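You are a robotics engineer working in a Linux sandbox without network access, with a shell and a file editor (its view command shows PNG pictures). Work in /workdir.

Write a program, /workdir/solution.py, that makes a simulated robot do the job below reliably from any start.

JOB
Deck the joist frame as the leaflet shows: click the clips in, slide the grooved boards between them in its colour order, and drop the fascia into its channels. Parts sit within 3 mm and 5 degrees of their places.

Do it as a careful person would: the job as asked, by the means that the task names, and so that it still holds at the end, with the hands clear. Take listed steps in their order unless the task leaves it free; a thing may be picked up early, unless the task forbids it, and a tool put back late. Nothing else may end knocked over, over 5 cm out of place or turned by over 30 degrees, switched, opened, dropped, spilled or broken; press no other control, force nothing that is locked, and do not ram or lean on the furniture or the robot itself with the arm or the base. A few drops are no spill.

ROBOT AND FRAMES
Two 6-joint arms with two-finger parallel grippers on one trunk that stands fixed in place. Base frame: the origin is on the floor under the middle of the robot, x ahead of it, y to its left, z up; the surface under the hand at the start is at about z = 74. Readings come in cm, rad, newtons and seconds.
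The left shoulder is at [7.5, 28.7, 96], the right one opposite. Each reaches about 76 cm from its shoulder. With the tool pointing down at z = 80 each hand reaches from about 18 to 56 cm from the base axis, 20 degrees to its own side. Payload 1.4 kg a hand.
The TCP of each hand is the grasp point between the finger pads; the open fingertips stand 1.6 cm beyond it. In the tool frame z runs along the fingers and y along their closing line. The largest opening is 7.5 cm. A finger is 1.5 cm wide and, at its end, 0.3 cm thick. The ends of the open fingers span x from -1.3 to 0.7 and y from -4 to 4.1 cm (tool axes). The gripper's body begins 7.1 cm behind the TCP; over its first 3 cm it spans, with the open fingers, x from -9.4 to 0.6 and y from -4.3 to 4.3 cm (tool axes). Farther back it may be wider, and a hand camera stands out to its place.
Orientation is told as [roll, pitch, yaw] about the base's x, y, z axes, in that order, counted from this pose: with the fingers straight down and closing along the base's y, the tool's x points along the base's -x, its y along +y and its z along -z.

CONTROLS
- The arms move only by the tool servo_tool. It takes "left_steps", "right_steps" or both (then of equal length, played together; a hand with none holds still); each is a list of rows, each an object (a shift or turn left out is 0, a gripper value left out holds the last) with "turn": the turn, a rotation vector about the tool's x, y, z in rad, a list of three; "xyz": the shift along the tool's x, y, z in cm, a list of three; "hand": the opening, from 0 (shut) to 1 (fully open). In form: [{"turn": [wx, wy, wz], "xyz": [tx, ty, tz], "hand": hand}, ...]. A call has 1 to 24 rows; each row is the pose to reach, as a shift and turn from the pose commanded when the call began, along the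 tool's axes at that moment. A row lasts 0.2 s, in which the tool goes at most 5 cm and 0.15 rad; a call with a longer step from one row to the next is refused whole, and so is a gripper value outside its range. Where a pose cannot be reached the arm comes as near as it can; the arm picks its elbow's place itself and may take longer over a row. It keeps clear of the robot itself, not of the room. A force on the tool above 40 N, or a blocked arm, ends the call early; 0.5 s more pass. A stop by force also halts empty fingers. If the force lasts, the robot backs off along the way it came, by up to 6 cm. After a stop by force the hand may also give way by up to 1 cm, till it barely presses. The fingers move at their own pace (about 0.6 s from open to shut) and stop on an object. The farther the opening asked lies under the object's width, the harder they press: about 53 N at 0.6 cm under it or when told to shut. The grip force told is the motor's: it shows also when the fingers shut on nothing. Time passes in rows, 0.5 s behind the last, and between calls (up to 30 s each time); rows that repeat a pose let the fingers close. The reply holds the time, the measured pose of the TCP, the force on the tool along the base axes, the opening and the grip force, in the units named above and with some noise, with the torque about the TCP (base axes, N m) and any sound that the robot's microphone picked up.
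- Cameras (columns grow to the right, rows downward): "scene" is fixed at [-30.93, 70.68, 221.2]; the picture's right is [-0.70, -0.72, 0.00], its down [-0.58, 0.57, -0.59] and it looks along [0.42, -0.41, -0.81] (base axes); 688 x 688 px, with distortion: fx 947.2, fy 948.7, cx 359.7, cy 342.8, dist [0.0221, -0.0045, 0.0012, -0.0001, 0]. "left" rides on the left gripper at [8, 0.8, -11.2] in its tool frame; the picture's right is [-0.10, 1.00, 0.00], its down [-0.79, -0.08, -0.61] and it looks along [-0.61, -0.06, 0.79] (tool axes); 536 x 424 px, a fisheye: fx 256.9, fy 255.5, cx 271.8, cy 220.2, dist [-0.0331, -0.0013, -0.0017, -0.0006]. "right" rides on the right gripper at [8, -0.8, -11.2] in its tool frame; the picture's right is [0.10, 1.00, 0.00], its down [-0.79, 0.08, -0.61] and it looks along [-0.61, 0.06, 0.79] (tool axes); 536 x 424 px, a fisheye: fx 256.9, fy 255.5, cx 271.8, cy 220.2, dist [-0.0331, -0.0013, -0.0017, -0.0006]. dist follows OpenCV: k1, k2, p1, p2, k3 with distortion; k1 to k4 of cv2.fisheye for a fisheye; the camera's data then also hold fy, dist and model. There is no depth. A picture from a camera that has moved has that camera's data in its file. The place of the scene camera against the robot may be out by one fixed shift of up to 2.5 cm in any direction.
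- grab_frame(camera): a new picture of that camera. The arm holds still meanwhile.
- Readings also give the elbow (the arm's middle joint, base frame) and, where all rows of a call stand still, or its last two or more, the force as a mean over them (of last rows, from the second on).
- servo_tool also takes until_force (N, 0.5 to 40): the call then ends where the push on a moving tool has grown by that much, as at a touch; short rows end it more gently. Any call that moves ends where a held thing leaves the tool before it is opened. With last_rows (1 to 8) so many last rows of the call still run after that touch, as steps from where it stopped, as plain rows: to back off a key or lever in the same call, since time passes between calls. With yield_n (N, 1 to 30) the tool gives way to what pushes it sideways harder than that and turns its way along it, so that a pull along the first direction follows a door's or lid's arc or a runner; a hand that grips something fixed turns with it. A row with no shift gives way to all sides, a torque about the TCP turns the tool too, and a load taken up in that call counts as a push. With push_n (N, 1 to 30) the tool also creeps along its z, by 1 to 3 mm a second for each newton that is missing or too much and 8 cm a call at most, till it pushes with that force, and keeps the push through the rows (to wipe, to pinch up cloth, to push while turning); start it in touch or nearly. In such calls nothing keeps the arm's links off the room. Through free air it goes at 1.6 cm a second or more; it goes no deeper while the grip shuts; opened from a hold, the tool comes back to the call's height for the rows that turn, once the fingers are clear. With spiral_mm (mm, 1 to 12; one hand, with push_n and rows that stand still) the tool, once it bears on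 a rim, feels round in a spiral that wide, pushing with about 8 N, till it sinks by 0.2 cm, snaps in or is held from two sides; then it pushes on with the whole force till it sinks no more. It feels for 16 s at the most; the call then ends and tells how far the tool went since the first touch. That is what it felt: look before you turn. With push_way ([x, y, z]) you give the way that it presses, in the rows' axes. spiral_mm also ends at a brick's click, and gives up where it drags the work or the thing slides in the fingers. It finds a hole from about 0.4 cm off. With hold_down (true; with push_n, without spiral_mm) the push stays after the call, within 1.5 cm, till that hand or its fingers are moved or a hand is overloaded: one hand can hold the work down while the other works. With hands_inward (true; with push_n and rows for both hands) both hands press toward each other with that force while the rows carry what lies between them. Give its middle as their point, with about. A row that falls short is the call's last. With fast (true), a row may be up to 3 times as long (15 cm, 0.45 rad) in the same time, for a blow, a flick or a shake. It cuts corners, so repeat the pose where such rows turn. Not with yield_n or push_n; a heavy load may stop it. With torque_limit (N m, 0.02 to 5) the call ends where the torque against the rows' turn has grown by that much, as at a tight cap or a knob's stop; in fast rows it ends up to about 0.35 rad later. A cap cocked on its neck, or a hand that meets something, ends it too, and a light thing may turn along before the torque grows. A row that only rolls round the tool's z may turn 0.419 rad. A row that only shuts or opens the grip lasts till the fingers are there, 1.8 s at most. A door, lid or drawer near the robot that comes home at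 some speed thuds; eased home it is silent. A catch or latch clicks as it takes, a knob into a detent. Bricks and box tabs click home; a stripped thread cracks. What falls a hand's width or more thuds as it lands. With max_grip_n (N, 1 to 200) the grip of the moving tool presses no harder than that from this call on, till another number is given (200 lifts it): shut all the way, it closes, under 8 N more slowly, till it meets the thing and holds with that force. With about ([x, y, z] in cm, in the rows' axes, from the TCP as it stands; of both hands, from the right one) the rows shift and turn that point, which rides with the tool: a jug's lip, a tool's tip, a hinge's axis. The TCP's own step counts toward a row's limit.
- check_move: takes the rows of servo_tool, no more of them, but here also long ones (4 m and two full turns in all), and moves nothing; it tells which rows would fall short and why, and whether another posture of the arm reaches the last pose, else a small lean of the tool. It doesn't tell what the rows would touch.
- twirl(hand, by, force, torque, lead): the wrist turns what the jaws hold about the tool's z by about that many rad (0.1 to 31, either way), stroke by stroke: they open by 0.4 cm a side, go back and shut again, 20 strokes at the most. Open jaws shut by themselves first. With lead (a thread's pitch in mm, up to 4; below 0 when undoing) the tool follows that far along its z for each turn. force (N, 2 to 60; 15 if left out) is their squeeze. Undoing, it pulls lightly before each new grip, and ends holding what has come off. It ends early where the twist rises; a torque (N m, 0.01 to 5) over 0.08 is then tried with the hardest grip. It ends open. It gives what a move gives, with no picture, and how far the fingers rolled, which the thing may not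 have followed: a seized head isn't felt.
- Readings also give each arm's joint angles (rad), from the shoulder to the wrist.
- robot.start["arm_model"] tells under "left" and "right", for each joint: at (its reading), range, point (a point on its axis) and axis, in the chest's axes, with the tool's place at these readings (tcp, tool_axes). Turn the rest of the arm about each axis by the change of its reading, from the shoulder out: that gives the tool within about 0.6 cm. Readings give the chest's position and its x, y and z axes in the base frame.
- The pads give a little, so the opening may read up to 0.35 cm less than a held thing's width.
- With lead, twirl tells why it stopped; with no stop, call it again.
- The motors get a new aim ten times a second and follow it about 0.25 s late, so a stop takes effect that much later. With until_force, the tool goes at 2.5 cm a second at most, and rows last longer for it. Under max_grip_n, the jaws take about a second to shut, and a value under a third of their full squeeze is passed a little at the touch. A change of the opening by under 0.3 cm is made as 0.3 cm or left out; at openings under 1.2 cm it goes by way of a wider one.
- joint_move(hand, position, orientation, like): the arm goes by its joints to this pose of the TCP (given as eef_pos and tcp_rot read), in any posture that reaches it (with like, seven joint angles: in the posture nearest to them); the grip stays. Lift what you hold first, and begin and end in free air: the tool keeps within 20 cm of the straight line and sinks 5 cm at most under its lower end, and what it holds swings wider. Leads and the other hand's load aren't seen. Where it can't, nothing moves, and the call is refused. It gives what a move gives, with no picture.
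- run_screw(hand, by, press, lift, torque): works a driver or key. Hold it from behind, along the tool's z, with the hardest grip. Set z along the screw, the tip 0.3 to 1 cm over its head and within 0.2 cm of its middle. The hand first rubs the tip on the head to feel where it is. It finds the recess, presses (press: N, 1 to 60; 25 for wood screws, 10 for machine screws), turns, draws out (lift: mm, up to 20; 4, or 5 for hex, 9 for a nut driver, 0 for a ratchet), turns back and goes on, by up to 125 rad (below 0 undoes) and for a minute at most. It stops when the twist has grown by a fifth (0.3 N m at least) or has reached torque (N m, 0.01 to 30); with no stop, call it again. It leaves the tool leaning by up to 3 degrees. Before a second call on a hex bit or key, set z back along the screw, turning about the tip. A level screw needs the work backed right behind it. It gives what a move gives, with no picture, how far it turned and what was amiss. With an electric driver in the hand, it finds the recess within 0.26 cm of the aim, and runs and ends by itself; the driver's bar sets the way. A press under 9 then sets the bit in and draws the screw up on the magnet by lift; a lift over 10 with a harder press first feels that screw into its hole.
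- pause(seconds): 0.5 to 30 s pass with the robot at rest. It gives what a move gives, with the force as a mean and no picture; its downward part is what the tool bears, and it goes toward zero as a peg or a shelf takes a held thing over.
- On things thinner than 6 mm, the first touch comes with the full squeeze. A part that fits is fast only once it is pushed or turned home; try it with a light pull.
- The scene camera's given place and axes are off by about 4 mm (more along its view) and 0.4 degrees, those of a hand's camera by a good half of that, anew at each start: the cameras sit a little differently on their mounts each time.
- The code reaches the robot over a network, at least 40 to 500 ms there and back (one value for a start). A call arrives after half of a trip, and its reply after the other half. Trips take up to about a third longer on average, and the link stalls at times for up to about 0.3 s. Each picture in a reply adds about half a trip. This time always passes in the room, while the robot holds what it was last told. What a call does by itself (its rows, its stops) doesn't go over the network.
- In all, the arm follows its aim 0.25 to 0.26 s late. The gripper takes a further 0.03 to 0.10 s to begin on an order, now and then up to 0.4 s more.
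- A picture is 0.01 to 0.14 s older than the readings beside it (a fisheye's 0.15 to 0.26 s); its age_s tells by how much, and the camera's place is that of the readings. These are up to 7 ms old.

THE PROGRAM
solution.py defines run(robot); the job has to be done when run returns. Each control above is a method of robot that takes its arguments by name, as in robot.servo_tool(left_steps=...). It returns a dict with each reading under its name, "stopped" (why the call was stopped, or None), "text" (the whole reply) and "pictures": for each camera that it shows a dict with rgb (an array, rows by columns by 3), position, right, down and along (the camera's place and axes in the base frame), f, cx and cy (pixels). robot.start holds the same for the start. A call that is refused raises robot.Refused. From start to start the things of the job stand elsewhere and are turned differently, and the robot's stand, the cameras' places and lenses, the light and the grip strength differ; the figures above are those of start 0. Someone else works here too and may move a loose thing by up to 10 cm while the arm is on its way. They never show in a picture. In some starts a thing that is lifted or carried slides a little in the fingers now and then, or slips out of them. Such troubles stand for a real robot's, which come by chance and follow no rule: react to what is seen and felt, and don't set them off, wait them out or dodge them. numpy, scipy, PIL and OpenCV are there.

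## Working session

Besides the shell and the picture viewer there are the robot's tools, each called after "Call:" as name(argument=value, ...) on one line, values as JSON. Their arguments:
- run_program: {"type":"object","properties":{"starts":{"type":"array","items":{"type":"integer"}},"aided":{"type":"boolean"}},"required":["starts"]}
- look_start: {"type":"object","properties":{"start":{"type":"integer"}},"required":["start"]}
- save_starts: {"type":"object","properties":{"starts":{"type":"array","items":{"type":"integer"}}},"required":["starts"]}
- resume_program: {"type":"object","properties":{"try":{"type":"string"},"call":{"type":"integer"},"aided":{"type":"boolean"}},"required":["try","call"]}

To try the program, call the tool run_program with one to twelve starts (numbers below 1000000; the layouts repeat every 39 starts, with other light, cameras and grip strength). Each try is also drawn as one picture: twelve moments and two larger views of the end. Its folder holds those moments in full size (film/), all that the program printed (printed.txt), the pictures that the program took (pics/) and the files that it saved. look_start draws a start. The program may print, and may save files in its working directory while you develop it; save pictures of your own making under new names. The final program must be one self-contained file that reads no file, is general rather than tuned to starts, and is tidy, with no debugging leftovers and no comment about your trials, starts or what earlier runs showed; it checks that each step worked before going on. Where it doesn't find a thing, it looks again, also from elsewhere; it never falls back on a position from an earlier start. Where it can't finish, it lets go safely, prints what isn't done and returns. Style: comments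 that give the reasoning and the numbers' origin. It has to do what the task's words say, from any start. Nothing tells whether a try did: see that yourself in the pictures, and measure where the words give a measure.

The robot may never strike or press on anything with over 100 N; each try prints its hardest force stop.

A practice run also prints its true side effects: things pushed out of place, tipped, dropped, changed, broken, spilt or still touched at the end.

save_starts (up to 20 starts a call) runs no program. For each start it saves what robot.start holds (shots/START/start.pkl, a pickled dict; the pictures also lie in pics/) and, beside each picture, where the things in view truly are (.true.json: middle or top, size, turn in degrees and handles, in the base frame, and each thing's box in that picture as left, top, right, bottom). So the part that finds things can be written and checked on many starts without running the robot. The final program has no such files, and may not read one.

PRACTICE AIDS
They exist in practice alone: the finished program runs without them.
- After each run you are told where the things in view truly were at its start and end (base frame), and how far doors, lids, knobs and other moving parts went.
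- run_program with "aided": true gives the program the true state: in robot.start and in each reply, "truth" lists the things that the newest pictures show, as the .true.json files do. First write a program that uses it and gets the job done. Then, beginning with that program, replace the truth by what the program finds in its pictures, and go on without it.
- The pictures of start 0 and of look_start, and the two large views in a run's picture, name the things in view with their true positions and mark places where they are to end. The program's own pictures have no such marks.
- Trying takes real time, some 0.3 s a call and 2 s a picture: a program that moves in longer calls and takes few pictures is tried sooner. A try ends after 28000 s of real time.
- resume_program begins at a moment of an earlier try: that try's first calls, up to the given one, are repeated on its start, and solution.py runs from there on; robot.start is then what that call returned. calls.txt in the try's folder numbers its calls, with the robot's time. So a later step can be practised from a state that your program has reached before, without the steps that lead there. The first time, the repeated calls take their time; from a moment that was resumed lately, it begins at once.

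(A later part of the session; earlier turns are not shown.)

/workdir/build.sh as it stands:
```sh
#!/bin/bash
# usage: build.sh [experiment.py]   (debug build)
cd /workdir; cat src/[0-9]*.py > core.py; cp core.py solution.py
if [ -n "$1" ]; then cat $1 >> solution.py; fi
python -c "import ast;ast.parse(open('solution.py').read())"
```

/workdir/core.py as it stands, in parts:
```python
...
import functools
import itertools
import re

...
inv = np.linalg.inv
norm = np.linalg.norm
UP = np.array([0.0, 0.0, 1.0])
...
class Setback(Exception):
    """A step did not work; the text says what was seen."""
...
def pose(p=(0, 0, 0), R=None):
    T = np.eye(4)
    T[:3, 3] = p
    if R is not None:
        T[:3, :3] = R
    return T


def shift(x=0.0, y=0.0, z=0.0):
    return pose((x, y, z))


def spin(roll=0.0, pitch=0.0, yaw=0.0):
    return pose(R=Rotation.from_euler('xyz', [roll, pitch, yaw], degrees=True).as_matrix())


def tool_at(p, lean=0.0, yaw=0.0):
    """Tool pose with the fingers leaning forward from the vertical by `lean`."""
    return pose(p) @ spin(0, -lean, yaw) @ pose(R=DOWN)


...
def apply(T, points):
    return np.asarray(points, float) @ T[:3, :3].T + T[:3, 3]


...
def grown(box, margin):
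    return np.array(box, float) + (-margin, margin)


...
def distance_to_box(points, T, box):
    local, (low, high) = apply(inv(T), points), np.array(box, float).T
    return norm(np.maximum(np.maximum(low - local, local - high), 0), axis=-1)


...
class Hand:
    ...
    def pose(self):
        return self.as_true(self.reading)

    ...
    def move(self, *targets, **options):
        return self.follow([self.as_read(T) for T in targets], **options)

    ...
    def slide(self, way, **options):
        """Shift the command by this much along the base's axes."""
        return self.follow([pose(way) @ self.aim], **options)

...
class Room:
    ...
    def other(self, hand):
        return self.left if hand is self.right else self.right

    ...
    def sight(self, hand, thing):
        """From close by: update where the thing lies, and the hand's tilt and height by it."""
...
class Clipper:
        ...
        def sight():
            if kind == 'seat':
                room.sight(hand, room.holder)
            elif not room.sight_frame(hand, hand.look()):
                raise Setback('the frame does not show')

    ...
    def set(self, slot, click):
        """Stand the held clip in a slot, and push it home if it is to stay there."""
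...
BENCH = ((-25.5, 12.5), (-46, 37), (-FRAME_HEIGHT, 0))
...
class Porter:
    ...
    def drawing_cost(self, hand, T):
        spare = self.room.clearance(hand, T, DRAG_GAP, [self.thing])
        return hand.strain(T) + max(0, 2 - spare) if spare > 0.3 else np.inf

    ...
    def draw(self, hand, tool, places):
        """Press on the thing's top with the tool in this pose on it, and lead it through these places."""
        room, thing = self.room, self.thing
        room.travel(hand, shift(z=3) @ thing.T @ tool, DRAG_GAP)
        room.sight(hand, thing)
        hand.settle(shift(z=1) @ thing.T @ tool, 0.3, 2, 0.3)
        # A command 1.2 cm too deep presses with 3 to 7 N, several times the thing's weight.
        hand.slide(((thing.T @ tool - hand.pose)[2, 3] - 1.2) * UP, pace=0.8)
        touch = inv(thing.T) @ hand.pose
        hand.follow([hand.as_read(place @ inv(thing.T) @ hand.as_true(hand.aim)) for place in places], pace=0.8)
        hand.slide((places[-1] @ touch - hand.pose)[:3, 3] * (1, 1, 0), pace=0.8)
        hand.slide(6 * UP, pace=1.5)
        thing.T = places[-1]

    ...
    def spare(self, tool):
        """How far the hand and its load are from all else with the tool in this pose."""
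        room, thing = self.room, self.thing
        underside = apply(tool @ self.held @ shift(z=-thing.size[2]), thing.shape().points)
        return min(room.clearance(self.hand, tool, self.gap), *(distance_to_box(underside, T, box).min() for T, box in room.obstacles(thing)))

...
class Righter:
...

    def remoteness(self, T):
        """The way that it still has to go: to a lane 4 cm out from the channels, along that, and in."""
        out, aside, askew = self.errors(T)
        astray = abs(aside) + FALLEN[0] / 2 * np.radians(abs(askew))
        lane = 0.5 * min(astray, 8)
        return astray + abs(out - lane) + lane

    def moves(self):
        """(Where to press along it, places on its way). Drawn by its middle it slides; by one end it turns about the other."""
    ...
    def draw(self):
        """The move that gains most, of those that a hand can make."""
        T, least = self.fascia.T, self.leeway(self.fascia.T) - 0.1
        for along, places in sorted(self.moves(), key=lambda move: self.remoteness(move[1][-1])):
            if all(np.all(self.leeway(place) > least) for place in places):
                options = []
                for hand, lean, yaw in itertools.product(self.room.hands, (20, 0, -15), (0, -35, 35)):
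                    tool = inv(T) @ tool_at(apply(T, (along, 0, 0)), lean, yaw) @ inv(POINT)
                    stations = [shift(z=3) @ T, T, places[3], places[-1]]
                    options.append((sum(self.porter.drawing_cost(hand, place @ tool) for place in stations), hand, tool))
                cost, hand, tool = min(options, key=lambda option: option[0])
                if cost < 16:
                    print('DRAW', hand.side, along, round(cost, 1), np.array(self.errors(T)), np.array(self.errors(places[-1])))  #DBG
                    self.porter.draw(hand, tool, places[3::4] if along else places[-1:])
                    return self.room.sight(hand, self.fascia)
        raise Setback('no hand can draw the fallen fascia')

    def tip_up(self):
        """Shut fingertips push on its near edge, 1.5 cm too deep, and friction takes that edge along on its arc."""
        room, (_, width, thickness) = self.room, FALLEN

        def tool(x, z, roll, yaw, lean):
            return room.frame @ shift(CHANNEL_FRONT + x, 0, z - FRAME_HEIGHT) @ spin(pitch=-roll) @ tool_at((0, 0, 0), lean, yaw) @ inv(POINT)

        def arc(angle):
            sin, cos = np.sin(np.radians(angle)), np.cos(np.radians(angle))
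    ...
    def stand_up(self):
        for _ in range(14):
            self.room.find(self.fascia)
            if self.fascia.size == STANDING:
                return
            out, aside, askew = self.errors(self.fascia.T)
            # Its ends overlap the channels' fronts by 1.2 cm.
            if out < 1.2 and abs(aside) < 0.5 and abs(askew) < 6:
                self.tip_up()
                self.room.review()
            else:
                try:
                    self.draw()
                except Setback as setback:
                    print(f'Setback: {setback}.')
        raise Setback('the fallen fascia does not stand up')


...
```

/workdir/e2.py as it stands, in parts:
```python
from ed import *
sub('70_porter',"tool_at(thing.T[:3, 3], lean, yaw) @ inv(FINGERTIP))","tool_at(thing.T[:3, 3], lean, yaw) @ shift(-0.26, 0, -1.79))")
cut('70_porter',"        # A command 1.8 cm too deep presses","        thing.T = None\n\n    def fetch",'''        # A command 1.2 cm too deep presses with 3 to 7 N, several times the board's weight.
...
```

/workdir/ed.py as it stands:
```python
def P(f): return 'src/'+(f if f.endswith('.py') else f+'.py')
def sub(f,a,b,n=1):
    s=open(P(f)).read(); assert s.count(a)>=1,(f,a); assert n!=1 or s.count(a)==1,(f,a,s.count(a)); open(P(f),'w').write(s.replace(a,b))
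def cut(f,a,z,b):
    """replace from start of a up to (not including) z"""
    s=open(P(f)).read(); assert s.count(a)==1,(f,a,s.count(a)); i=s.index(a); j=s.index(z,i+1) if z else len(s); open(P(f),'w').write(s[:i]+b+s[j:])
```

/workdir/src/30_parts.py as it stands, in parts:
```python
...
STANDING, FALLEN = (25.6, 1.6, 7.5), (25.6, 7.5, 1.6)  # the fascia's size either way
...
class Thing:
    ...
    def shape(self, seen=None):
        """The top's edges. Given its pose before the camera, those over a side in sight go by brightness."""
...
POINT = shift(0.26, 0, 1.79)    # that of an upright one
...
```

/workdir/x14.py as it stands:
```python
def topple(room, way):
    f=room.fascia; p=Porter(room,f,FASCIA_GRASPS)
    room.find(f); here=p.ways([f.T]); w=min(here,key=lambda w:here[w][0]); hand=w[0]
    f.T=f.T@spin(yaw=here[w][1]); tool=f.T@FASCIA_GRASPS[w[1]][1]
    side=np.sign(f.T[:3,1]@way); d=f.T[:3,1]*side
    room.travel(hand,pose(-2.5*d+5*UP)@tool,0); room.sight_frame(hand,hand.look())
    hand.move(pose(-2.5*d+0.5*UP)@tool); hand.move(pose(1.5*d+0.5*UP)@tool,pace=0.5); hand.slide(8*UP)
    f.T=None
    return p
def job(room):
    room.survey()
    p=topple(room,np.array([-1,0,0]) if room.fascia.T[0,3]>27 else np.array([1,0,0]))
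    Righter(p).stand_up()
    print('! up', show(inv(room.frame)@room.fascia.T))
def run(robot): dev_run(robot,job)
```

```bash
cd /workdir && grep -E "DRAW|Setback|spotted fascia|^   fascia .*moved|TIP" runs/041_start80/trace.txt | cut -c1-120 | head -50; grep -A14 -m1 DRAW runs/041_start80/trace.txt | cut -c1-130
```

```text
spotted fascia [ 28.29 -19.44  81.5 ] [  0.     0.   -82.42]
spotted fascia [ 24.21 -19.75  75.6 ] [  0.     0.   -84.49]
DRAW right 0 1.1 [  9.17 -19.68   5.68] [ 4.   -9.84  5.68]
   fascia 0.98/160 moved [ 0.14  0.13 -0.1 ] [-1.14 -0.61  0.47]
   fascia 0.95/163 moved [-0.47 -0.71  0.04] [-0.19 -1.41  0.9 ]
DRAW left 0 0 [ 4.76 -9.44  6.59] [ 4.76 -3.44  6.59]
   fascia 0.98/181 moved [ 1.76 -0.44  0.73] [-2.31 -2.91  0.38]
   fascia 0.98/170 moved [-0.78 -0.45 -0.02] [-1.74 -0.69 -0.12]
DRAW right 0 0.6 [ 5.3  -2.72  6.46] [ 2.3  -2.72  6.46]
   fascia 0.98/184 moved [ 0.34 -0.11 -0.13] [-2.12 -0.78  0.76]
   fascia 0.95/186 moved [ 0.11 -0.2   0.09] [-0.38 -0.28 -1.02]
DRAW right -10 0 [ 2.37 -2.75  5.43] [ 1.16 -2.69  0.  ]
   fascia 0.98/125 moved [-0.33 -0.84 -0.12] [-0.01 -0.02 -0.06]
   fascia 0.98/122 moved [-0.63 -0.29 -0.06] [-0.26 -0.   -0.43]
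DRAW left 10 0 [ 1.46 -2.06 -0.43] [ 1.36 -2.06  0.  ]
   fascia 0.98/114 moved [ 0.3   0.11 -0.12] [-0.17 -0.07  0.02]
   fascia 0.99/123 moved [ 0.31  0.03 -0.14] [-0.15 -0.09 -0.43]
DRAW left 10 0 [ 1.33 -2.37 -0.43] [ 1.24 -2.37  0.  ]
   fascia 0.98/118 moved [-0.03 -0.02 -0.11] [-0.25 -0.15 -0.06]
   fascia 0.98/120 moved [ 0.04 -0.06 -0.14] [-0.14 -0.1  -0.44]
DRAW left 10 0 [ 1.3  -2.41 -0.44] [ 1.2  -2.41  0.  ]
   fascia 0.98/116 moved [ 0.04  0.01 -0.14] [-0.11 -0.07  0.11]
   fascia 0.98/124 moved [ 0.01 -0.09 -0.14] [-0.16 -0.14 -0.45]
DRAW left 10 0 [ 1.29 -2.42 -0.45] [ 1.19 -2.42  0.  ]
   fascia 0.98/120 moved [ 0.02  0.   -0.14] [-0.13 -0.09  0.05]
   fascia 0.99/121 moved [ 0.24  0.02 -0.13] [-0.21 -0.09 -0.25]
DRAW left -10 0 [ 1.17 -2.65 -0.25] [ 1.23 -2.65  0.  ]
   fascia 1.00/174 moved [-0.04  0.01 -0.02] [-0.82 -0.19  0.11]
   fascia 1.00/172 moved [-0.04  0.12 -0.05] [-0.65 -0.29 -0.31]
DRAW left -10 0 [ 1.11 -2.62 -0.31] [ 1.18 -2.61  0.  ]
   fascia 1.00/169 moved [ 0.01 -0.03 -0.04] [-0.6  -0.26  0.03]
   fascia 1.00/177 moved [-0.01 -0.03  0.03] [-0.83 -0.28 -0.4 ]
DRAW left -10 0 [ 1.21 -2.6  -0.4 ] [ 1.3 -2.6  0. ]
   fascia 1.00/172 moved [0.03 0.03 0.01] [-0.69 -0.3   0.08]
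   fascia 1.00/172 moved [ 0.05  0.15 -0.  ] [-0.61 -0.33 -0.37]
DRAW left -10 0 [ 1.15 -2.65 -0.37] [ 1.23 -2.65 -0.  ]
   fascia 1.00/168 moved [ 0.01 -0.04  0.03] [-0.71 -0.28  0.09]
   fascia 1.00/175 moved [ 0.05  0.18 -0.04] [-0.61 -0.34 -0.42]
DRAW left -10 0 [ 1.05 -2.7  -0.42] [ 1.14 -2.7   0.  ]
   fascia 1.00/173 moved [ 0.01 -0.02 -0.03] [-0.59 -0.34  0.02]
   fascia 1.00/175 moved [0.05 0.06 0.02] [-0.71 -0.31 -0.45]
DRAW left -10 0 [ 1.08 -2.75 -0.45] [ 1.18 -2.75  0.  ]
   fascia 1.00/168 moved [ 0.01  0.06 -0.  ] [-0.74 -0.29 -0.  ]
   fascia 1.00/172 moved [ 0.03  0.18 -0.02] [-0.6  -0.31 -0.46]
    raise Setback('the fallen fascia does not stand up')
<run_path>.Setback: the fallen fascia does not stand up
DRAW right 0 1.1 [  9.17 -19.68   5.68] [ 4.   -9.84  5.68]
   l t=62.8 n=11 at [ 28.08  45.04 102.05] lag [0.08 0.04 0.05] F [ 0.   0.6 -0.1] gap 7.5/0  
   r t=66.6 n=16 at [ 24.74 -20.23  80.51] lag [-0.05 -0.07  0.25] F [0.2 0.5 1.4] gap 2.05/0  
   pic 14 right
   frame 0.97/173 offset [ 0.32 -0.15 -0.47] twist [-2.16 -2.75 -0.73]
   fascia 0.98/160 moved [ 0.14  0.13 -0.1 ] [-1.14 -0.61  0.47]
   at [ 24.35 -19.88  75.6 ] [  0.     0.   -84.01] twist [-2.16 -2.75 -0.73]
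   r t=68.4 n=4 at [ 25.08 -20.35  78.18] lag [ 0.1  -0.14  0.17] F [-0.3  0.6  0.7] gap 2.05/0  
   r t=70.2 n=6 at [ 25.15 -20.34  77.21] lag [ 0.17 -0.13  1.32] F [-0.3 -2.6 11.4] gap 2.05/0  
   r t=75.5 n=23 at [ 28.82 -10.6   77.34] lag [-1.21 -0.34  1.45] F [-1.3 -3.3  7.1] gap 2.02/0  
   r t=77.0 n=4 at [ 29.82 -10.2   77.37] lag [-1.6  -0.15  1.48] F [-1.  -0.7  4.8] gap 2.05/0  
   r t=79.3 n=8 at [31.25 -9.92 81.91] lag [-0.17  0.13  0.02] F [ 1.3 -0.6 -0.4] gap 2.05/0  
   pic 15 right
   frame 0.98/208 offset [ 0.23  0.04 -0.4 ] twist [-1.82 -2.71 -0.94]
   fascia 0.95/163 moved [-0.47 -0.71  0.04] [-0.19 -1.41  0.9 ]
```

```bash
cd /workdir && cat > e4.py <<'E'
from ed import *
sub('78_fallen','''        for along, places in sorted(self.moves(), key=lambda move: self.remoteness(move[1][-1])):
            if all(''','''        for along, places in sorted(self.moves(), key=lambda move: self.remoteness(move[1][-1])):
            if self.remoteness(places[-1]) < self.remoteness(T) - 0.3 and all(''')
E
python e4.py; sed -i 's/room.fascia.T\[0,3\]>27/room.fascia.T[0,3]-room.frame[0,3]>-19/' x14.py; ./build.sh x14.py
```

```text
(no output)
```

Call:
run_program(starts=[57,70], aided=true)

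```text
start 57: the program ran to its end; ended at 120 s after 51 calls; force stops 0; side effects: none; picture: runs/042_start57/film.png
truly, at the start (base frame, cm): grey grooved board middle [55.5, 20.1, 75.2], turned -81.0 degrees; beige grooved board middle [64.0, 32.7, 75.2], turned 82.0 degrees; red grooved board middle [34.6, 24.2, 75.2], turned -25.0 degrees; white fascia board middle [29.5, -27.8, 77.7], turned -91.0 degrees; black deck clip middle [47.8, -20.2, 76.6], turned -81.0 degrees; black deck clip middle [48.4, -23.9, 76.6], turned -81.0 degrees; black deck clip middle [49.1, -27.7, 76.6], turned -81.0 degrees; black deck clip middle [49.7, -31.4, 76.6], turned -81.0 degrees; black deck clip middle [52.8, -19.3, 76.6], turned -81.0 degrees; black deck clip middle [53.4, -23.1, 76.6], turned -81.0 degrees; black deck clip middle [54.0, -26.8, 76.6], turned -81.0 degrees; black deck clip middle [54.6, -30.6, 76.6], turned -81.0 degrees; folded blue t-shirt middle [44.7, -65.2, 77.1], turned -89.0 degrees; folded blue t-shirt middle [45.0, -64.8, 75.0], turned -91.0 degrees; clip holder middle [51.2, -25.4, 75.0], turned -81.0 degrees
truly, at the end (base frame, cm): grey grooved board middle [55.5, 20.1, 75.2], turned -81.0 degrees; beige grooved board middle [64.0, 32.7, 75.2], turned 82.0 degrees; red grooved board middle [34.6, 24.2, 75.2], turned -25.0 degrees; white fascia board middle [37.8, -1.5, 74.8], turned -90.0 degrees; black deck clip middle [47.8, -20.2, 76.6], turned -81.0 degrees; black deck clip middle [48.4, -23.9, 76.6], turned -81.0 degrees; black deck clip middle [49.1, -27.7, 76.6], turned -81.0 degrees; black deck clip middle [49.7, -31.4, 76.6], turned -81.0 degrees; black deck clip middle [52.8, -19.3, 76.6],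 turned -81.0 degrees; black deck clip middle [53.4, -23.1, 76.6], turned -81.0 degrees; black deck clip middle [54.0, -26.8, 76.6], turned -81.0 degrees; black deck clip middle [54.6, -30.6, 76.6], turned -81.0 degrees; clip holder middle [51.2, -25.4, 75.0], turned -81.0 degrees; folded blue t-shirt middle [44.7, -65.2, 77.1], turned -89.0 degrees; folded blue t-shirt middle [45.0, -64.8, 75.0], turned -91.0 degrees; deck leaflet middle [80.1, -5.7, 87.3], turned -98.0 degrees
Traceback (most recent call last):
  File "solution.py", line 2329, in dev_run
    try: job(dev_room(robot))  #DBG
         ~~~^^^^^^^^^^^^^^^^^
  File "solution.py", line 2346, in job
    Righter(p).stand_up()
    ~~~~~~~~~~~~~~~~~~~^^
  File "solution.py", line 2126, in stand_up
    raise Setback('the fallen fascia does not stand up')
<run_path>.Setback: the fallen fascia does not stand up

 18 pics 66s

start 70: the program ran to its end; ended at 225 s after 147 calls; force stops 0; side effects: none; picture: runs/042_start70/film.png
truly, at the start (base frame, cm): grey grooved board middle [48.4, 31.8, 75.2], turned -101.0 degrees; beige grooved board middle [49.3, 42.2, 75.2], turned -96.0 degrees; red grooved board middle [28.5, 37.9, 75.2], turned 17.0 degrees; white fascia board middle [26.3, -8.3, 77.7], turned -60.0 degrees; black deck clip middle [48.1, -12.5, 76.6], turned -105.0 degrees; black deck clip middle [47.1, -16.2, 76.6], turned -105.0 degrees; black deck clip middle [46.2, -19.9, 76.6], turned -105.0 degrees; black deck clip middle [45.2, -23.6, 76.6], turned -105.0 degrees; black deck clip middle [52.9, -13.8, 76.6], turned -105.0 degrees; black deck clip middle [52.0, -17.5, 76.6], turned -105.0 degrees; black deck clip middle [51.0, -21.1, 76.6], turned -105.0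 degrees; black deck clip middle [50.0, -24.8, 76.6], turned -105.0 degrees; folded blue t-shirt middle [34.8, -55.2, 77.1], turned -89.0 degrees; folded blue t-shirt middle [35.1, -54.8, 75.0], turned -91.0 degrees; deck leaflet middle [68.6, 13.8, 87.3], turned -91.0 degrees; clip holder middle [49.1, -18.7, 75.0], turned -105.0 degrees
truly, at the end (base frame, cm): grey grooved board middle [48.4, 31.8, 75.2], turned -101.0 degrees; beige grooved board middle [49.3, 42.2, 75.2], turned -96.0 degrees; red grooved board middle [28.5, 37.9, 75.2], turned 17.0 degrees; white fascia board middle [23.8, -0.2, 74.8], turned -65.0 degrees; black deck clip middle [48.1, -12.5, 76.6], turned -105.0 degrees; black deck clip middle [47.1, -16.2, 76.6], turned -105.0 degrees; black deck clip middle [46.2, -19.9, 76.6], turned -105.0 degrees; black deck clip middle [45.2, -23.6, 76.6], turned -105.0 degrees; black deck clip middle [52.9, -13.8, 76.6], turned -105.0 degrees; black deck clip middle [52.0, -17.5, 76.6], turned -105.0 degrees; black deck clip middle [51.0, -21.1, 76.6], turned -105.0 degrees; black deck clip middle [50.0, -24.8, 76.6], turned -105.0 degrees; clip holder middle [49.1, -18.7, 75.0], turned -105.0 degrees; orange border piece middle [37.2, 58.9, 75.1], turned -1.0 degrees; brown border piece middle [37.2, 65.5, 75.1], turned 1.0 degrees; orange border piece middle [53.2, 58.9, 75.1], turned -1.0 degrees
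Traceback (most recent call last):
  File "solution.py", line 2329, in dev_run
    try: job(dev_room(robot))  #DBG
         ~~~^^^^^^^^^^^^^^^^^
  File "solution.py", line 2346, in job
    Righter(p).stand_up()
    ~~~~~~~~~~~~~~~~~~~^^
  File "solution.py", line 2126, in stand_up
    raise Setback('the fallen fascia does not stand up')
<run_path>.Setback: the fallen fascia does not stand up

 42 pics 132s
```

```bash
cd /workdir && grep -E "DRAW|Setback|spotted fascia|TIP" runs/042_start57/trace.txt | cut -c1-120 | head -8; grep -E "DRAW|Setback|spotted fascia|TIP" runs/042_start70/trace.txt | cut -c1-120 | head -10; grep -A14 -m6 DRAW runs/042_start70/trace.txt | tail -15 | cut -c1-130
```

```text
spotted fascia [ 29.76 -27.79  81.5 ] [  0.     0.   -90.52]
spotted fascia [ 33.35 -27.87  75.6 ] [  0.     0.   -90.74]
DRAW right 0 0 [  4.95 -27.77  -0.65] [ 4.    0.   -0.65]
DRAW left 0 0 [ 3.14 -0.7  -0.3 ] [ 0.14 -0.7  -0.3 ]
Setback: no hand can draw the fallen fascia.
Setback: no hand can draw the fallen fascia.
Setback: no hand can draw the fallen fascia.
Setback: no hand can draw the fallen fascia.
spotted fascia [26.56 -8.32 81.5 ] [  0.     0.   -59.67]
spotted fascia [25.02 -9.76 75.6 ] [  0.     0.   -65.48]
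DRAW right 0 0 [  3.42 -19.5   24.47] [  3.42 -13.5   24.47]
DRAW right 0 1.9 [  4.19 -13.52  24.73] [  4.19 -10.52  24.73]
DRAW left 0 3.1 [  4.54 -10.69  25.28] [  4.   -10.69  25.28]
DRAW right 0 3.1 [  4.52 -10.61  25.06] [  4.   -10.61  25.06]
DRAW right 0 3.1 [  4.56 -10.59  25.23] [  4.   -10.59  25.23]
DRAW right 0 3.1 [  4.5  -10.52  25.18] [  4.   -10.52  25.18]
DRAW right 0 3.1 [  4.5  -10.53  25.28] [  4.   -10.53  25.28]
DRAW right 0 3.1 [  4.49 -10.47  25.25] [  4.   -10.47  25.25]
DRAW right 0 3.1 [  4.5  -10.52  25.18] [  4.   -10.52  25.18]
   r t=136.9 n=3 at [24.46 -1.06 80.54] lag [-0.06  0.13  0.28] F [-1.9 -2.4  0.6] gap 1.96/0  
   pic 24 right
   frame 1.00/169 offset [ 0.28 -0.52  0.09] twist [1.03 0.15 1.12]
   fascia 0.97/154 moved [ 0.04  0.04 -0.12] [-1.97 -0.02  0.06]
   at [23.99 -0.8  75.6 ] [  0.     0.   -64.72] twist [1.03 0.15 1.12]
   r t=138.7 n=4 at [24.7  -1.26 78.19] lag [0.07 0.09 0.21] F [ 1.  -0.5  0.5] gap 1.96/0  
   r t=140.5 n=6 at [24.7  -1.2  77.34] lag [0.07 0.15 1.5 ] F [ 0.5 -3.2  8. ] gap 1.96/0  
   r t=141.6 n=2 at [24.8  -1.25 77.34] lag [-0.27  0.08  1.5 ] F [-1.2 -2.5  7.8] gap 1.96/0  
   r t=142.6 n=2 at [24.89 -1.26 77.34] lag [-0.53  0.    1.5 ] F [-1.7 -2.3  7.3] gap 1.96/0  
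   r t=145.0 n=8 at [25.18 -1.1  81.59] lag [-0.24  0.16 -0.25] F [-0.1  0.  -0.8] gap 1.96/0  
   pic 25 right
   frame 0.99/175 offset [ 0.18 -0.49  0.09] twist [1.06 0.42 1.24]
   fascia 0.97/154 moved [-0.21 -0.45 -0.04] [-2.36  0.08  0.1 ]
   at [23.93 -0.79 75.6 ] [  0.     0.   -64.67] twist [1.06 0.42 1.24]
```

```bash
cd /workdir && grep -A16 -m2 DRAW runs/042_start57/trace.txt | tail -17 | grep -v pic | cut -c1-130; grep -E "^frame|spotted" runs/042_start57/trace.txt
```

```text
DRAW left 0 0 [ 3.14 -0.7  -0.3 ] [ 0.14 -0.7  -0.3 ]
   r t=103.5 n=21 at [ 28.   -45.   102.06] lag [0.   0.   0.06] F [-1.5  0.4 -0.7] gap 2.01/0  
   l t=108.8 n=22 at [34.88 -0.77 80.7 ] lag [0.04 0.03 0.33] F [0.2 0.9 0.1] gap 1.97/0  
   frame 0.90/97 offset [ 0.38  1.08 -0.46] twist [2.27 1.23 0.89]
   fascia 0.98/187 moved [0.21 0.05 0.03] [-0.69 -0.03  0.79]
   at [35.25 -1.02 75.6 ] [  0.    0.  -89.6] twist [2.27 1.23 0.89]
   l t=111.1 n=4 at [34.79 -0.88 78.15] lag [-0.05  0.17  0.11] F [-0.3  1.2  0.5] gap 1.97/0  
   l t=112.9 n=5 at [34.84 -1.08 77.32] lag [-0.   -0.03  1.26] F [-1.9  2.   5.6] gap 1.96/0  
   l t=115.2 n=7 at [37.54 -1.42 77.35] lag [-0.25 -0.58  1.29] F [-2.5  0.7  5.6] gap 1.97/0  
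   l t=116.7 n=3 at [37.6  -1.36 77.36] lag [-0.45 -1.07  1.3 ] F [-2.7 -1.4  7.3] gap 1.97/0  
   l t=119.3 n=8 at [37.76 -0.35 81.65] lag [-0.29 -0.06 -0.41] F [-0.9  0.1 -1.4] gap 1.97/0  
   frame 0.92/143 offset [ 0.16  0.95 -0.53] twist [2.24 1.41 0.55]
   fascia 0.98/196 moved [ 0.78 -0.51  0.04] [-0.76  0.02  0.68]
   at [37.69 -1.58 75.6 ] [  0.     0.   -89.72] twist [2.24 1.41 0.55]
Setback: no hand can draw the fallen fascia.
frame [53.24 -0.14 79.  ] [ 0.   0.  -0.1]
spotted fascia [ 29.76 -27.79  81.5 ] [  0.     0.   -90.52]
spotted clip holder [ 51.29 -25.39  76.  ] [0.   0.   9.36]
spotted red board [34.8  24.02 76.5 ] [ 0.    0.   65.44]
spotted beige board [64.  32.4 76.5] [ 0.    0.   -8.09]
spotted grey board [55.56 19.88 76.5 ] [0.   0.   9.23]
spotted fascia [ 33.35 -27.87  75.6 ] [  0.     0.   -90.74]
```

```bash
cd /workdir && cat > e4.py <<'E'
from ed import *
cut('78_fallen','    def remoteness(self, T):','    def tip_up','''    def steps(self, T):
        """(Where to press along it, its next place). Drawn by its middle it slides; by one end it turns about the other."""
        out, aside, askew = self.errors(T)
        ways = [(2 * np.cos(angle), 2 * np.sin(angle)) for angle in np.radians(range(0, 360, 45))]
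        for way in ways + [(-aside, -out)] * bool(np.hypot(out, aside) < 3):
            yield 0, pose(self.goal[:3, :2] @ way) @ T
        for end, angle in itertools.product((-1, 1), [-7, 7] + [-askew] * bool(abs(askew) < 7)):
            hinge = shift(-end * FALLEN[0] / 2)
            yield 10 * end, T @ hinge @ spin(yaw=angle) @ inv(hinge)

    def route(self):
        """Best-first search for steps to the goal. Each counts 2 cm, more where it is tight, and a new hold 6 cm."""
        room, rim = self.room, self.fascia.shape().points[::4] - UP / 2
        obstacles, table = room.obstacles(self.fascia), grown(BENCH, 2.5)

        def leeway(T):  # from all else, and within the table; its outline is drawn in a little, to tell a touch from worse
            outline = apply(T, rim * (0.96, 0.87, 1))
            return np.array([min(distance_to_box(outline, *obstacle).min() for obstacle in obstacles),
                             -distance_to_box(outline, room.frame, table).max()])

        least, order = np.minimum(leeway(self.fascia.T), 0.8) - 0.1, itertools.count(1)
        queue, seen = [(0, 0, 0, [(None, self.fascia.T)])], set()
        while queue and len(seen) < 2000:
            *_, cost, steps = heapq.heappop(queue)
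            errors = np.array(self.errors(steps[-1][1]))
            if np.all(np.abs(errors) < (0.2, 0.2, 3)):
                return steps[1:]
            if tuple(errors // (1.5, 1.5, 4)) not in seen:
                seen.add(tuple(errors // (1.5, 1.5, 4)))
                for along, T in self.steps(steps[-1][1]):
                    spare, (out, aside, askew) = leeway(T), self.errors(T)
                    if np.all(spare > least):
                        total = cost + 2 + 2 * max(0, 2 - spare[0]) + 6 * (along != steps[-1][0])
                        heapq.heappush(queue, (total + 1.5 * np.hypot(out, aside) + 0.6 * abs(askew), next(order), total, steps + [(along, T)]))
        raise Setback('the fallen fascia is hemmed in')

    def draw(self):
        """Follow the route for as long as one hold will do."""
        T, steps = self.fascia.T, self.route()
        along, run = next(itertools.groupby(steps, lambda step: step[0]))
        places, options = [place for _, place in run], []
        for hand, lean, yaw in itertools.product(self.room.hands, (20, 0, -15), (0, -35, 35)):
            tool = inv(T) @ tool_at(apply(T, (along, 0, 0)), lean, yaw) @ inv(POINT)
            costs = (self.porter.drawing_cost(hand, place @ tool) for place in [shift(z=3) @ T, T] + places)
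            costs = list(itertools.takewhile(lambda cost: cost < 8, costs))
            if len(costs) > 2:
                options.append((np.mean(costs) - 2 * len(costs) + 0.02 * abs(yaw), hand, tool, places[:len(costs) - 2]))
        if not options:
            raise Setback('no hand reaches the fallen fascia')
        _, hand, tool, places = min(options, key=lambda option: option[0])
        print('DRAW', hand.side, along, len(places), [s[0] for s in steps], np.array(self.errors(T)), np.array(self.errors(places[-1])))  #DBG
        self.porter.draw(hand, tool, places[::-2][::-1])
        self.room.sight(hand, self.fascia)

''')
sub('00_head','import itertools\n','import heapq\nimport itertools\n')
cut('70_porter','''        hand.slide((places[-1] @ touch''','''        hand.slide(6 * UP, pace=1.5)
        thing.T = places''','''        # The table's friction holds the arm back by a centimetre, which it must not make up for as it lifts.
        for _ in range(4):
            miss = (places[-1] @ touch - hand.pose)[:3, 3] * (1, 1, 0)
            if norm(miss) > 0.2 and norm((hand.aim - hand.reading)[:2, 3]) < 3:
                hand.slide(miss, pace=0.5)
        hand.slide((hand.reading - hand.aim)[:3, 3] * (0.8, 0.8, 0), pace=1, rest=0)
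''')
sub('78_fallen','if out < 1.2 and','if out < 1.5 and')
E
python e4.py; ./build.sh x14.py
```

```text
Traceback (most recent call last):
  File "/workdir/e4.py", line 57, in <module>
    sub('00_head','import itertools\n','import heapq\nimport itertools\n')
    ~~~^^^^^^^^^^^^^^^^^^^^^^^^^^^^^^^^^^^^^^^^^^^^^^^^^^^^^^^^^^^^^^^^^^^
  File "/workdir/ed.py", line 3, in sub
    s=open(P(f)).read(); assert s.count(a)>=1,(f,a); assert n!=1 or s.count(a)==1,(f,a,s.count(a)); open(P(f),'w').write(s.replace(a,b))
                                ^^^^^^^^^^^^^
AssertionError: ('00_head', 'import itertools\n')
```

Call:
run_program(starts=[57,70], aided=true)

```text
start 57: the program ran to its end; ended at 64 s after 29 calls; force stops 0; side effects: none; picture: runs/043_start57/film.png
truly, at the start (base frame, cm): grey grooved board middle [55.5, 20.1, 75.2], turned -81.0 degrees; beige grooved board middle [64.0, 32.7, 75.2], turned 82.0 degrees; red grooved board middle [34.6, 24.2, 75.2], turned -25.0 degrees; white fascia board middle [29.5, -27.8, 77.7], turned -91.0 degrees; black deck clip middle [47.8, -20.2, 76.6], turned -81.0 degrees; black deck clip middle [48.4, -23.9, 76.6], turned -81.0 degrees; black deck clip middle [49.1, -27.7, 76.6], turned -81.0 degrees; black deck clip middle [49.7, -31.4, 76.6], turned -81.0 degrees; black deck clip middle [52.8, -19.3, 76.6], turned -81.0 degrees; black deck clip middle [53.4, -23.1, 76.6], turned -81.0 degrees; black deck clip middle [54.0, -26.8, 76.6], turned -81.0 degrees; black deck clip middle [54.6, -30.6, 76.6], turned -81.0 degrees; folded blue t-shirt middle [44.7, -65.2, 77.1], turned -89.0 degrees; folded blue t-shirt middle [45.0, -64.8, 75.0], turned -91.0 degrees; clip holder middle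 [51.2, -25.4, 75.0], turned -81.0 degrees
truly, at the end (base frame, cm): grey grooved board middle [55.5, 20.1, 75.2], turned -81.0 degrees; beige grooved board middle [64.0, 32.7, 75.2], turned 82.0 degrees; red grooved board middle [34.6, 24.2, 75.2], turned -25.0 degrees; white fascia board middle [33.5, -27.8, 74.8], turned -91.0 degrees; black deck clip middle [47.8, -20.2, 76.6], turned -81.0 degrees; black deck clip middle [48.4, -23.9, 76.6], turned -81.0 degrees; black deck clip middle [49.1, -27.7, 76.6], turned -81.0 degrees; black deck clip middle [49.7, -31.4, 76.6], turned -81.0 degrees; black deck clip middle [52.8, -19.3, 76.6], turned -81.0 degrees; black deck clip middle [53.4, -23.1, 76.6], turned -81.0 degrees; black deck clip middle [54.0, -26.8, 76.6], turned -81.0 degrees; black deck clip middle [54.6, -30.6, 76.6], turned -81.0 degrees; orange border piece middle [47.2, 48.9, 75.1], turned -1.0 degrees; folded blue t-shirt middle [44.7, -65.2, 77.1], turned -89.0 degrees; folded blue t-shirt middle [45.0, -64.8, 75.0], turned -91.0 degrees; brown border piece middle [47.2, 55.5, 75.1], turned 1.0 degrees
y", line 2342, in dev_run
    try: job(dev_room(robot))  #DBG
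         ~~~^^^^^^^^^^^^^^^^^
  File "solution.py", line 2359, in job
    Righter(p).stand_up()
    ~~~~~~~~~~~~~~~~~~~^^
  File "solution.py", line 2136, in stand_up
    self.draw()
    ~~~~~~~~~^^
  File "solution.py", line 2076, in draw
    T, steps = self.fascia.T, self.route()
                              ~~~~~~~~~~^^
  File "solution.py", line 2061, in route
    *_, cost, steps = heapq.heappop(queue)
                      ^^^^^
NameError: name 'heapq' is not defined. Did you mean: 'help'? Or did you forget to import 'heapq'?

 13 pics 41s

start 70: the program ran to its end; ended at 59 s after 32 calls; force stops 0; side effects: none; picture: runs/043_start70/film.png
truly, at the start (base frame, cm): grey grooved board middle [48.4, 31.8, 75.2], turned -101.0 degrees; beige grooved board middle [49.3, 42.2, 75.2], turned -96.0 degrees; red grooved board middle [28.5, 37.9, 75.2], turned 17.0 degrees; white fascia board middle [26.3, -8.3, 77.7], turned -60.0 degrees; black deck clip middle [48.1, -12.5, 76.6], turned -105.0 degrees; black deck clip middle [47.1, -16.2, 76.6], turned -105.0 degrees; black deck clip middle [46.2, -19.9, 76.6], turned -105.0 degrees; black deck clip middle [45.2, -23.6, 76.6], turned -105.0 degrees; black deck clip middle [52.9, -13.8, 76.6], turned -105.0 degrees; black deck clip middle [52.0, -17.5, 76.6], turned -105.0 degrees; black deck clip middle [51.0, -21.1, 76.6], turned -105.0 degrees; black deck clip middle [50.0, -24.8, 76.6], turned -105.0 degrees; folded blue t-shirt middle [34.8, -55.2, 77.1], turned -89.0 degrees; folded blue t-shirt middle [35.1, -54.8, 75.0], turned -91.0 degrees; deck leaflet middle [68.6, 13.8, 87.3], turned -91.0 degrees; clip holder middle [49.1, -18.7, 75.0], turned -105.0 degrees
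truly, at the end (base frame, cm): grey grooved board middle [48.4, 31.8, 75.2], turned -101.0 degrees; beige grooved board middle [49.3, 42.2, 75.2], turned -96.0 degrees; red grooved board middle [28.5, 37.9, 75.2], turned 17.0 degrees; white fascia board middle [24.8, -9.6, 74.8], turned -66.0 degrees; black deck clip middle [48.1, -12.5, 76.6], turned -105.0 degrees; black deck clip middle [47.1, -16.2, 76.6], turned -105.0 degrees; black deck clip middle [46.2, -19.9, 76.6], turned -105.0 degrees; black deck clip middle [45.2, -23.6, 76.6], turned -105.0 degrees; black deck clip middle [52.9, -13.8, 76.6], turned -105.0 degrees; black deck clip middle [52.0, -17.5, 76.6], turned -105.0 degrees; black deck clip middle [51.0, -21.1, 76.6], turned -105.0 degrees; black deck clip middle [50.0, -24.8, 76.6], turned -105.0 degrees; folded blue t-shirt middle [34.8, -55.2, 77.1], turned -89.0 degrees; folded blue t-shirt middle [35.1, -54.8, 75.0], turned -91.0 degrees; orange border piece middle [37.2, 58.9, 75.1], turned -1.0 degrees; deck leaflet middle [68.6, 13.8, 87.3], turned -91.0 degrees
y", line 2342, in dev_run
    try: job(dev_room(robot))  #DBG
         ~~~^^^^^^^^^^^^^^^^^
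  File "solution.py", line 2359, in job
    Righter(p).stand_up()
    ~~~~~~~~~~~~~~~~~~~^^
  File "solution.py", line 2136, in stand_up
    self.draw()
    ~~~~~~~~~^^
  File "solution.py", line 2076, in draw
    T, steps = self.fascia.T, self.route()
                              ~~~~~~~~~~^^
  File "solution.py", line 2061, in route
    *_, cost, steps = heapq.heappop(queue)
                      ^^^^^
NameError: name 'heapq' is not defined. Did you mean: 'help'? Or did you forget to import 'heapq'?

 14 pics 40s
```

```bash
cd /workdir && ls && wc -l src/*.py && cat e4.py
```

```text
acc.py
acc2.py
acc3.py
ba.pkl
ba.py
base0.py
build.sh
c1.py
c2.py
c3.py
c4.pkl
c4.py
c5.pkl
c5.py
c6.pkl
c6.py
c7.py
c8.py
c9.py
ch.py
cl.py
co.pkl
co.py
co2.pkl
co2.py
co3.py
co4.py
core.py
ctx.sh
distr.py
dv.py
e1.py
e2.py
e3.py
e4.py
ed.py
edge.py
f0.py
f1.py
f2.py
f3.py
final.sh
fing.py
fing2.py
fpos.pkl
g1.py
g2.py
g3.py
g4.py
hull.py
k1.py
k10.py
k11.py
k12.py
k2.py
k9.py
kin.py
last.sh
lay.py
lib.py
m0.py
pf.py
pics
plan.out
plan.py
plan2.out
plan2.py
plan_b.out
q1.py
q10.py
q11.py
q12.py
q2.py
q3.py
q4.py
q5.py
q6.py
q7.py
q8.py
q9.py
r1.py
re1.py
runs
s1.py
s2.py
s3.py
shots
solution.py
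src
src_027
src_031
src_036
src_038
src_039b
st.py
start0
t1.py
t2.py
t3.py
t4.py
t5.py
tr.py
v
vw.py
w1.py
w2.py
white.pkl
x10.py
x11.py
x12.py
x13.py
x14.py
x3.py
x4.py
x5.py
x6.py
x7.py
x8.py
x9.py
     5 src/00_head.py
    99 src/10_geom.py
   344 src/20_vision.py
   189 src/30_parts.py
   302 src/40_hand.py
   295 src/50_room.py
   199 src/60_clips.py
    83 src/65_watch.py
   237 src/70_porter.py
   268 src/75_boards.py
   120 src/78_fallen.py
   128 src/80_fascia.py
    40 src/85_job.py
    37 src/89_dev.py
  2346 total
from ed import *
cut('78_fallen','    def remoteness(self, T):','    def tip_up','''    def steps(self, T):
        """(Where to press along it, its next place). Drawn by its middle it slides; by one end it turns about the other."""
        out, aside, askew = self.errors(T)
        ways = [(2 * np.cos(angle), 2 * np.sin(angle)) for angle in np.radians(range(0, 360, 45))]
        for way in ways + [(-aside, -out)] * bool(np.hypot(out, aside) < 3):
            yield 0, pose(self.goal[:3, :2] @ way) @ T
        for end, angle in itertools.product((-1, 1), [-7, 7] + [-askew] * bool(abs(askew) < 7)):
            hinge = shift(-end * FALLEN[0] / 2)
            yield 10 * end, T @ hinge @ spin(yaw=angle) @ inv(hinge)

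    def route(self):
        """Best-first search for steps to the goal. Each counts 2 cm, more where it is tight, and a new hold 6 cm."""
        room, rim = self.room, self.fascia.shape().points[::4] - UP / 2
        obstacles, table = room.obstacles(self.fascia), grown(BENCH, 2.5)

        def leeway(T):  # from all else, and within the table; its outline is drawn in a little, to tell a touch from worse
            outline = apply(T, rim * (0.96, 0.87, 1))
            return np.array([min(distance_to_box(outline, *obstacle).min() for obstacle in obstacles),
                             -distance_to_box(outline, room.frame, table).max()])

        least, order = np.minimum(leeway(self.fascia.T), 0.8) - 0.1, itertools.count(1)
        queue, seen = [(0, 0, 0, [(None, self.fascia.T)])], set()
        while queue and len(seen) < 2000:
            *_, cost, steps = heapq.heappop(queue)
            errors = np.array(self.errors(steps[-1][1]))
            if np.all(np.abs(errors) < (0.2, 0.2, 3)):
                return steps[1:]
            if tuple(errors // (1.5, 1.5, 4)) not in seen:
                seen.add(tuple(errors // (1.5, 1.5, 4)))
                for along, T in self.steps(steps[-1][1]):
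                    spare, (out, aside, askew) = leeway(T), self.errors(T)
                    if np.all(spare > least):
                        total = cost + 2 + 2 * max(0, 2 - spare[0]) + 6 * (along != steps[-1][0])
                        heapq.heappush(queue, (total + 1.5 * np.hypot(out, aside) + 0.6 * abs(askew), next(order), total, steps + [(along, T)]))
        raise Setback('the fallen fascia is hemmed in')

    def draw(self):
        """Follow the route for as long as one hold will do."""
        T, steps = self.fascia.T, self.route()
        along, run = next(itertools.groupby(steps, lambda step: step[0]))
        places, options = [place for _, place in run], []
        for hand, lean, yaw in itertools.product(self.room.hands, (20, 0, -15), (0, -35, 35)):
            tool = inv(T) @ tool_at(apply(T, (along, 0, 0)), lean, yaw) @ inv(POINT)
            costs = (self.porter.drawing_cost(hand, place @ tool) for place in [shift(z=3) @ T, T] + places)
            costs = list(itertools.takewhile(lambda cost: cost < 8, costs))
            if len(costs) > 2:
                options.append((np.mean(costs) - 2 * len(costs) + 0.02 * abs(yaw), hand, tool, places[:len(costs) - 2]))
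        if not options:
            raise Setback('no hand reaches the fallen fascia')
        _, hand, tool, places = min(options, key=lambda option: option[0])
        print('DRAW', hand.side, along, len(places), [s[0] for s in steps], np.array(self.errors(T)), np.array(self.errors(places[-1])))  #DBG
        self.porter.draw(hand, tool, places[::-2][::-1])
        self.room.sight(hand, self.fascia)

''')
sub('00_head','import itertools\n','import heapq\nimport itertools\n')
cut('70_porter','''        hand.slide((places[-1] @ touch''','''        hand.slide(6 * UP, pace=1.5)
        thing.T = places''','''        # The table's friction holds the arm back by a centimetre, which it must not make up for as it lifts.
        for _ in range(4):
            miss = (places[-1] @ touch - hand.pose)[:3, 3] * (1, 1, 0)
            if norm(miss) > 0.2 and norm((hand.aim - hand.reading)[:2, 3]) < 3:
                hand.slide(miss, pace=0.5)
        hand.slide((hand.reading - hand.aim)[:3, 3] * (0.8, 0.8, 0), pace=1, rest=0)
''')
sub('78_fallen','if out < 1.2 and','if out < 1.5 and')
```

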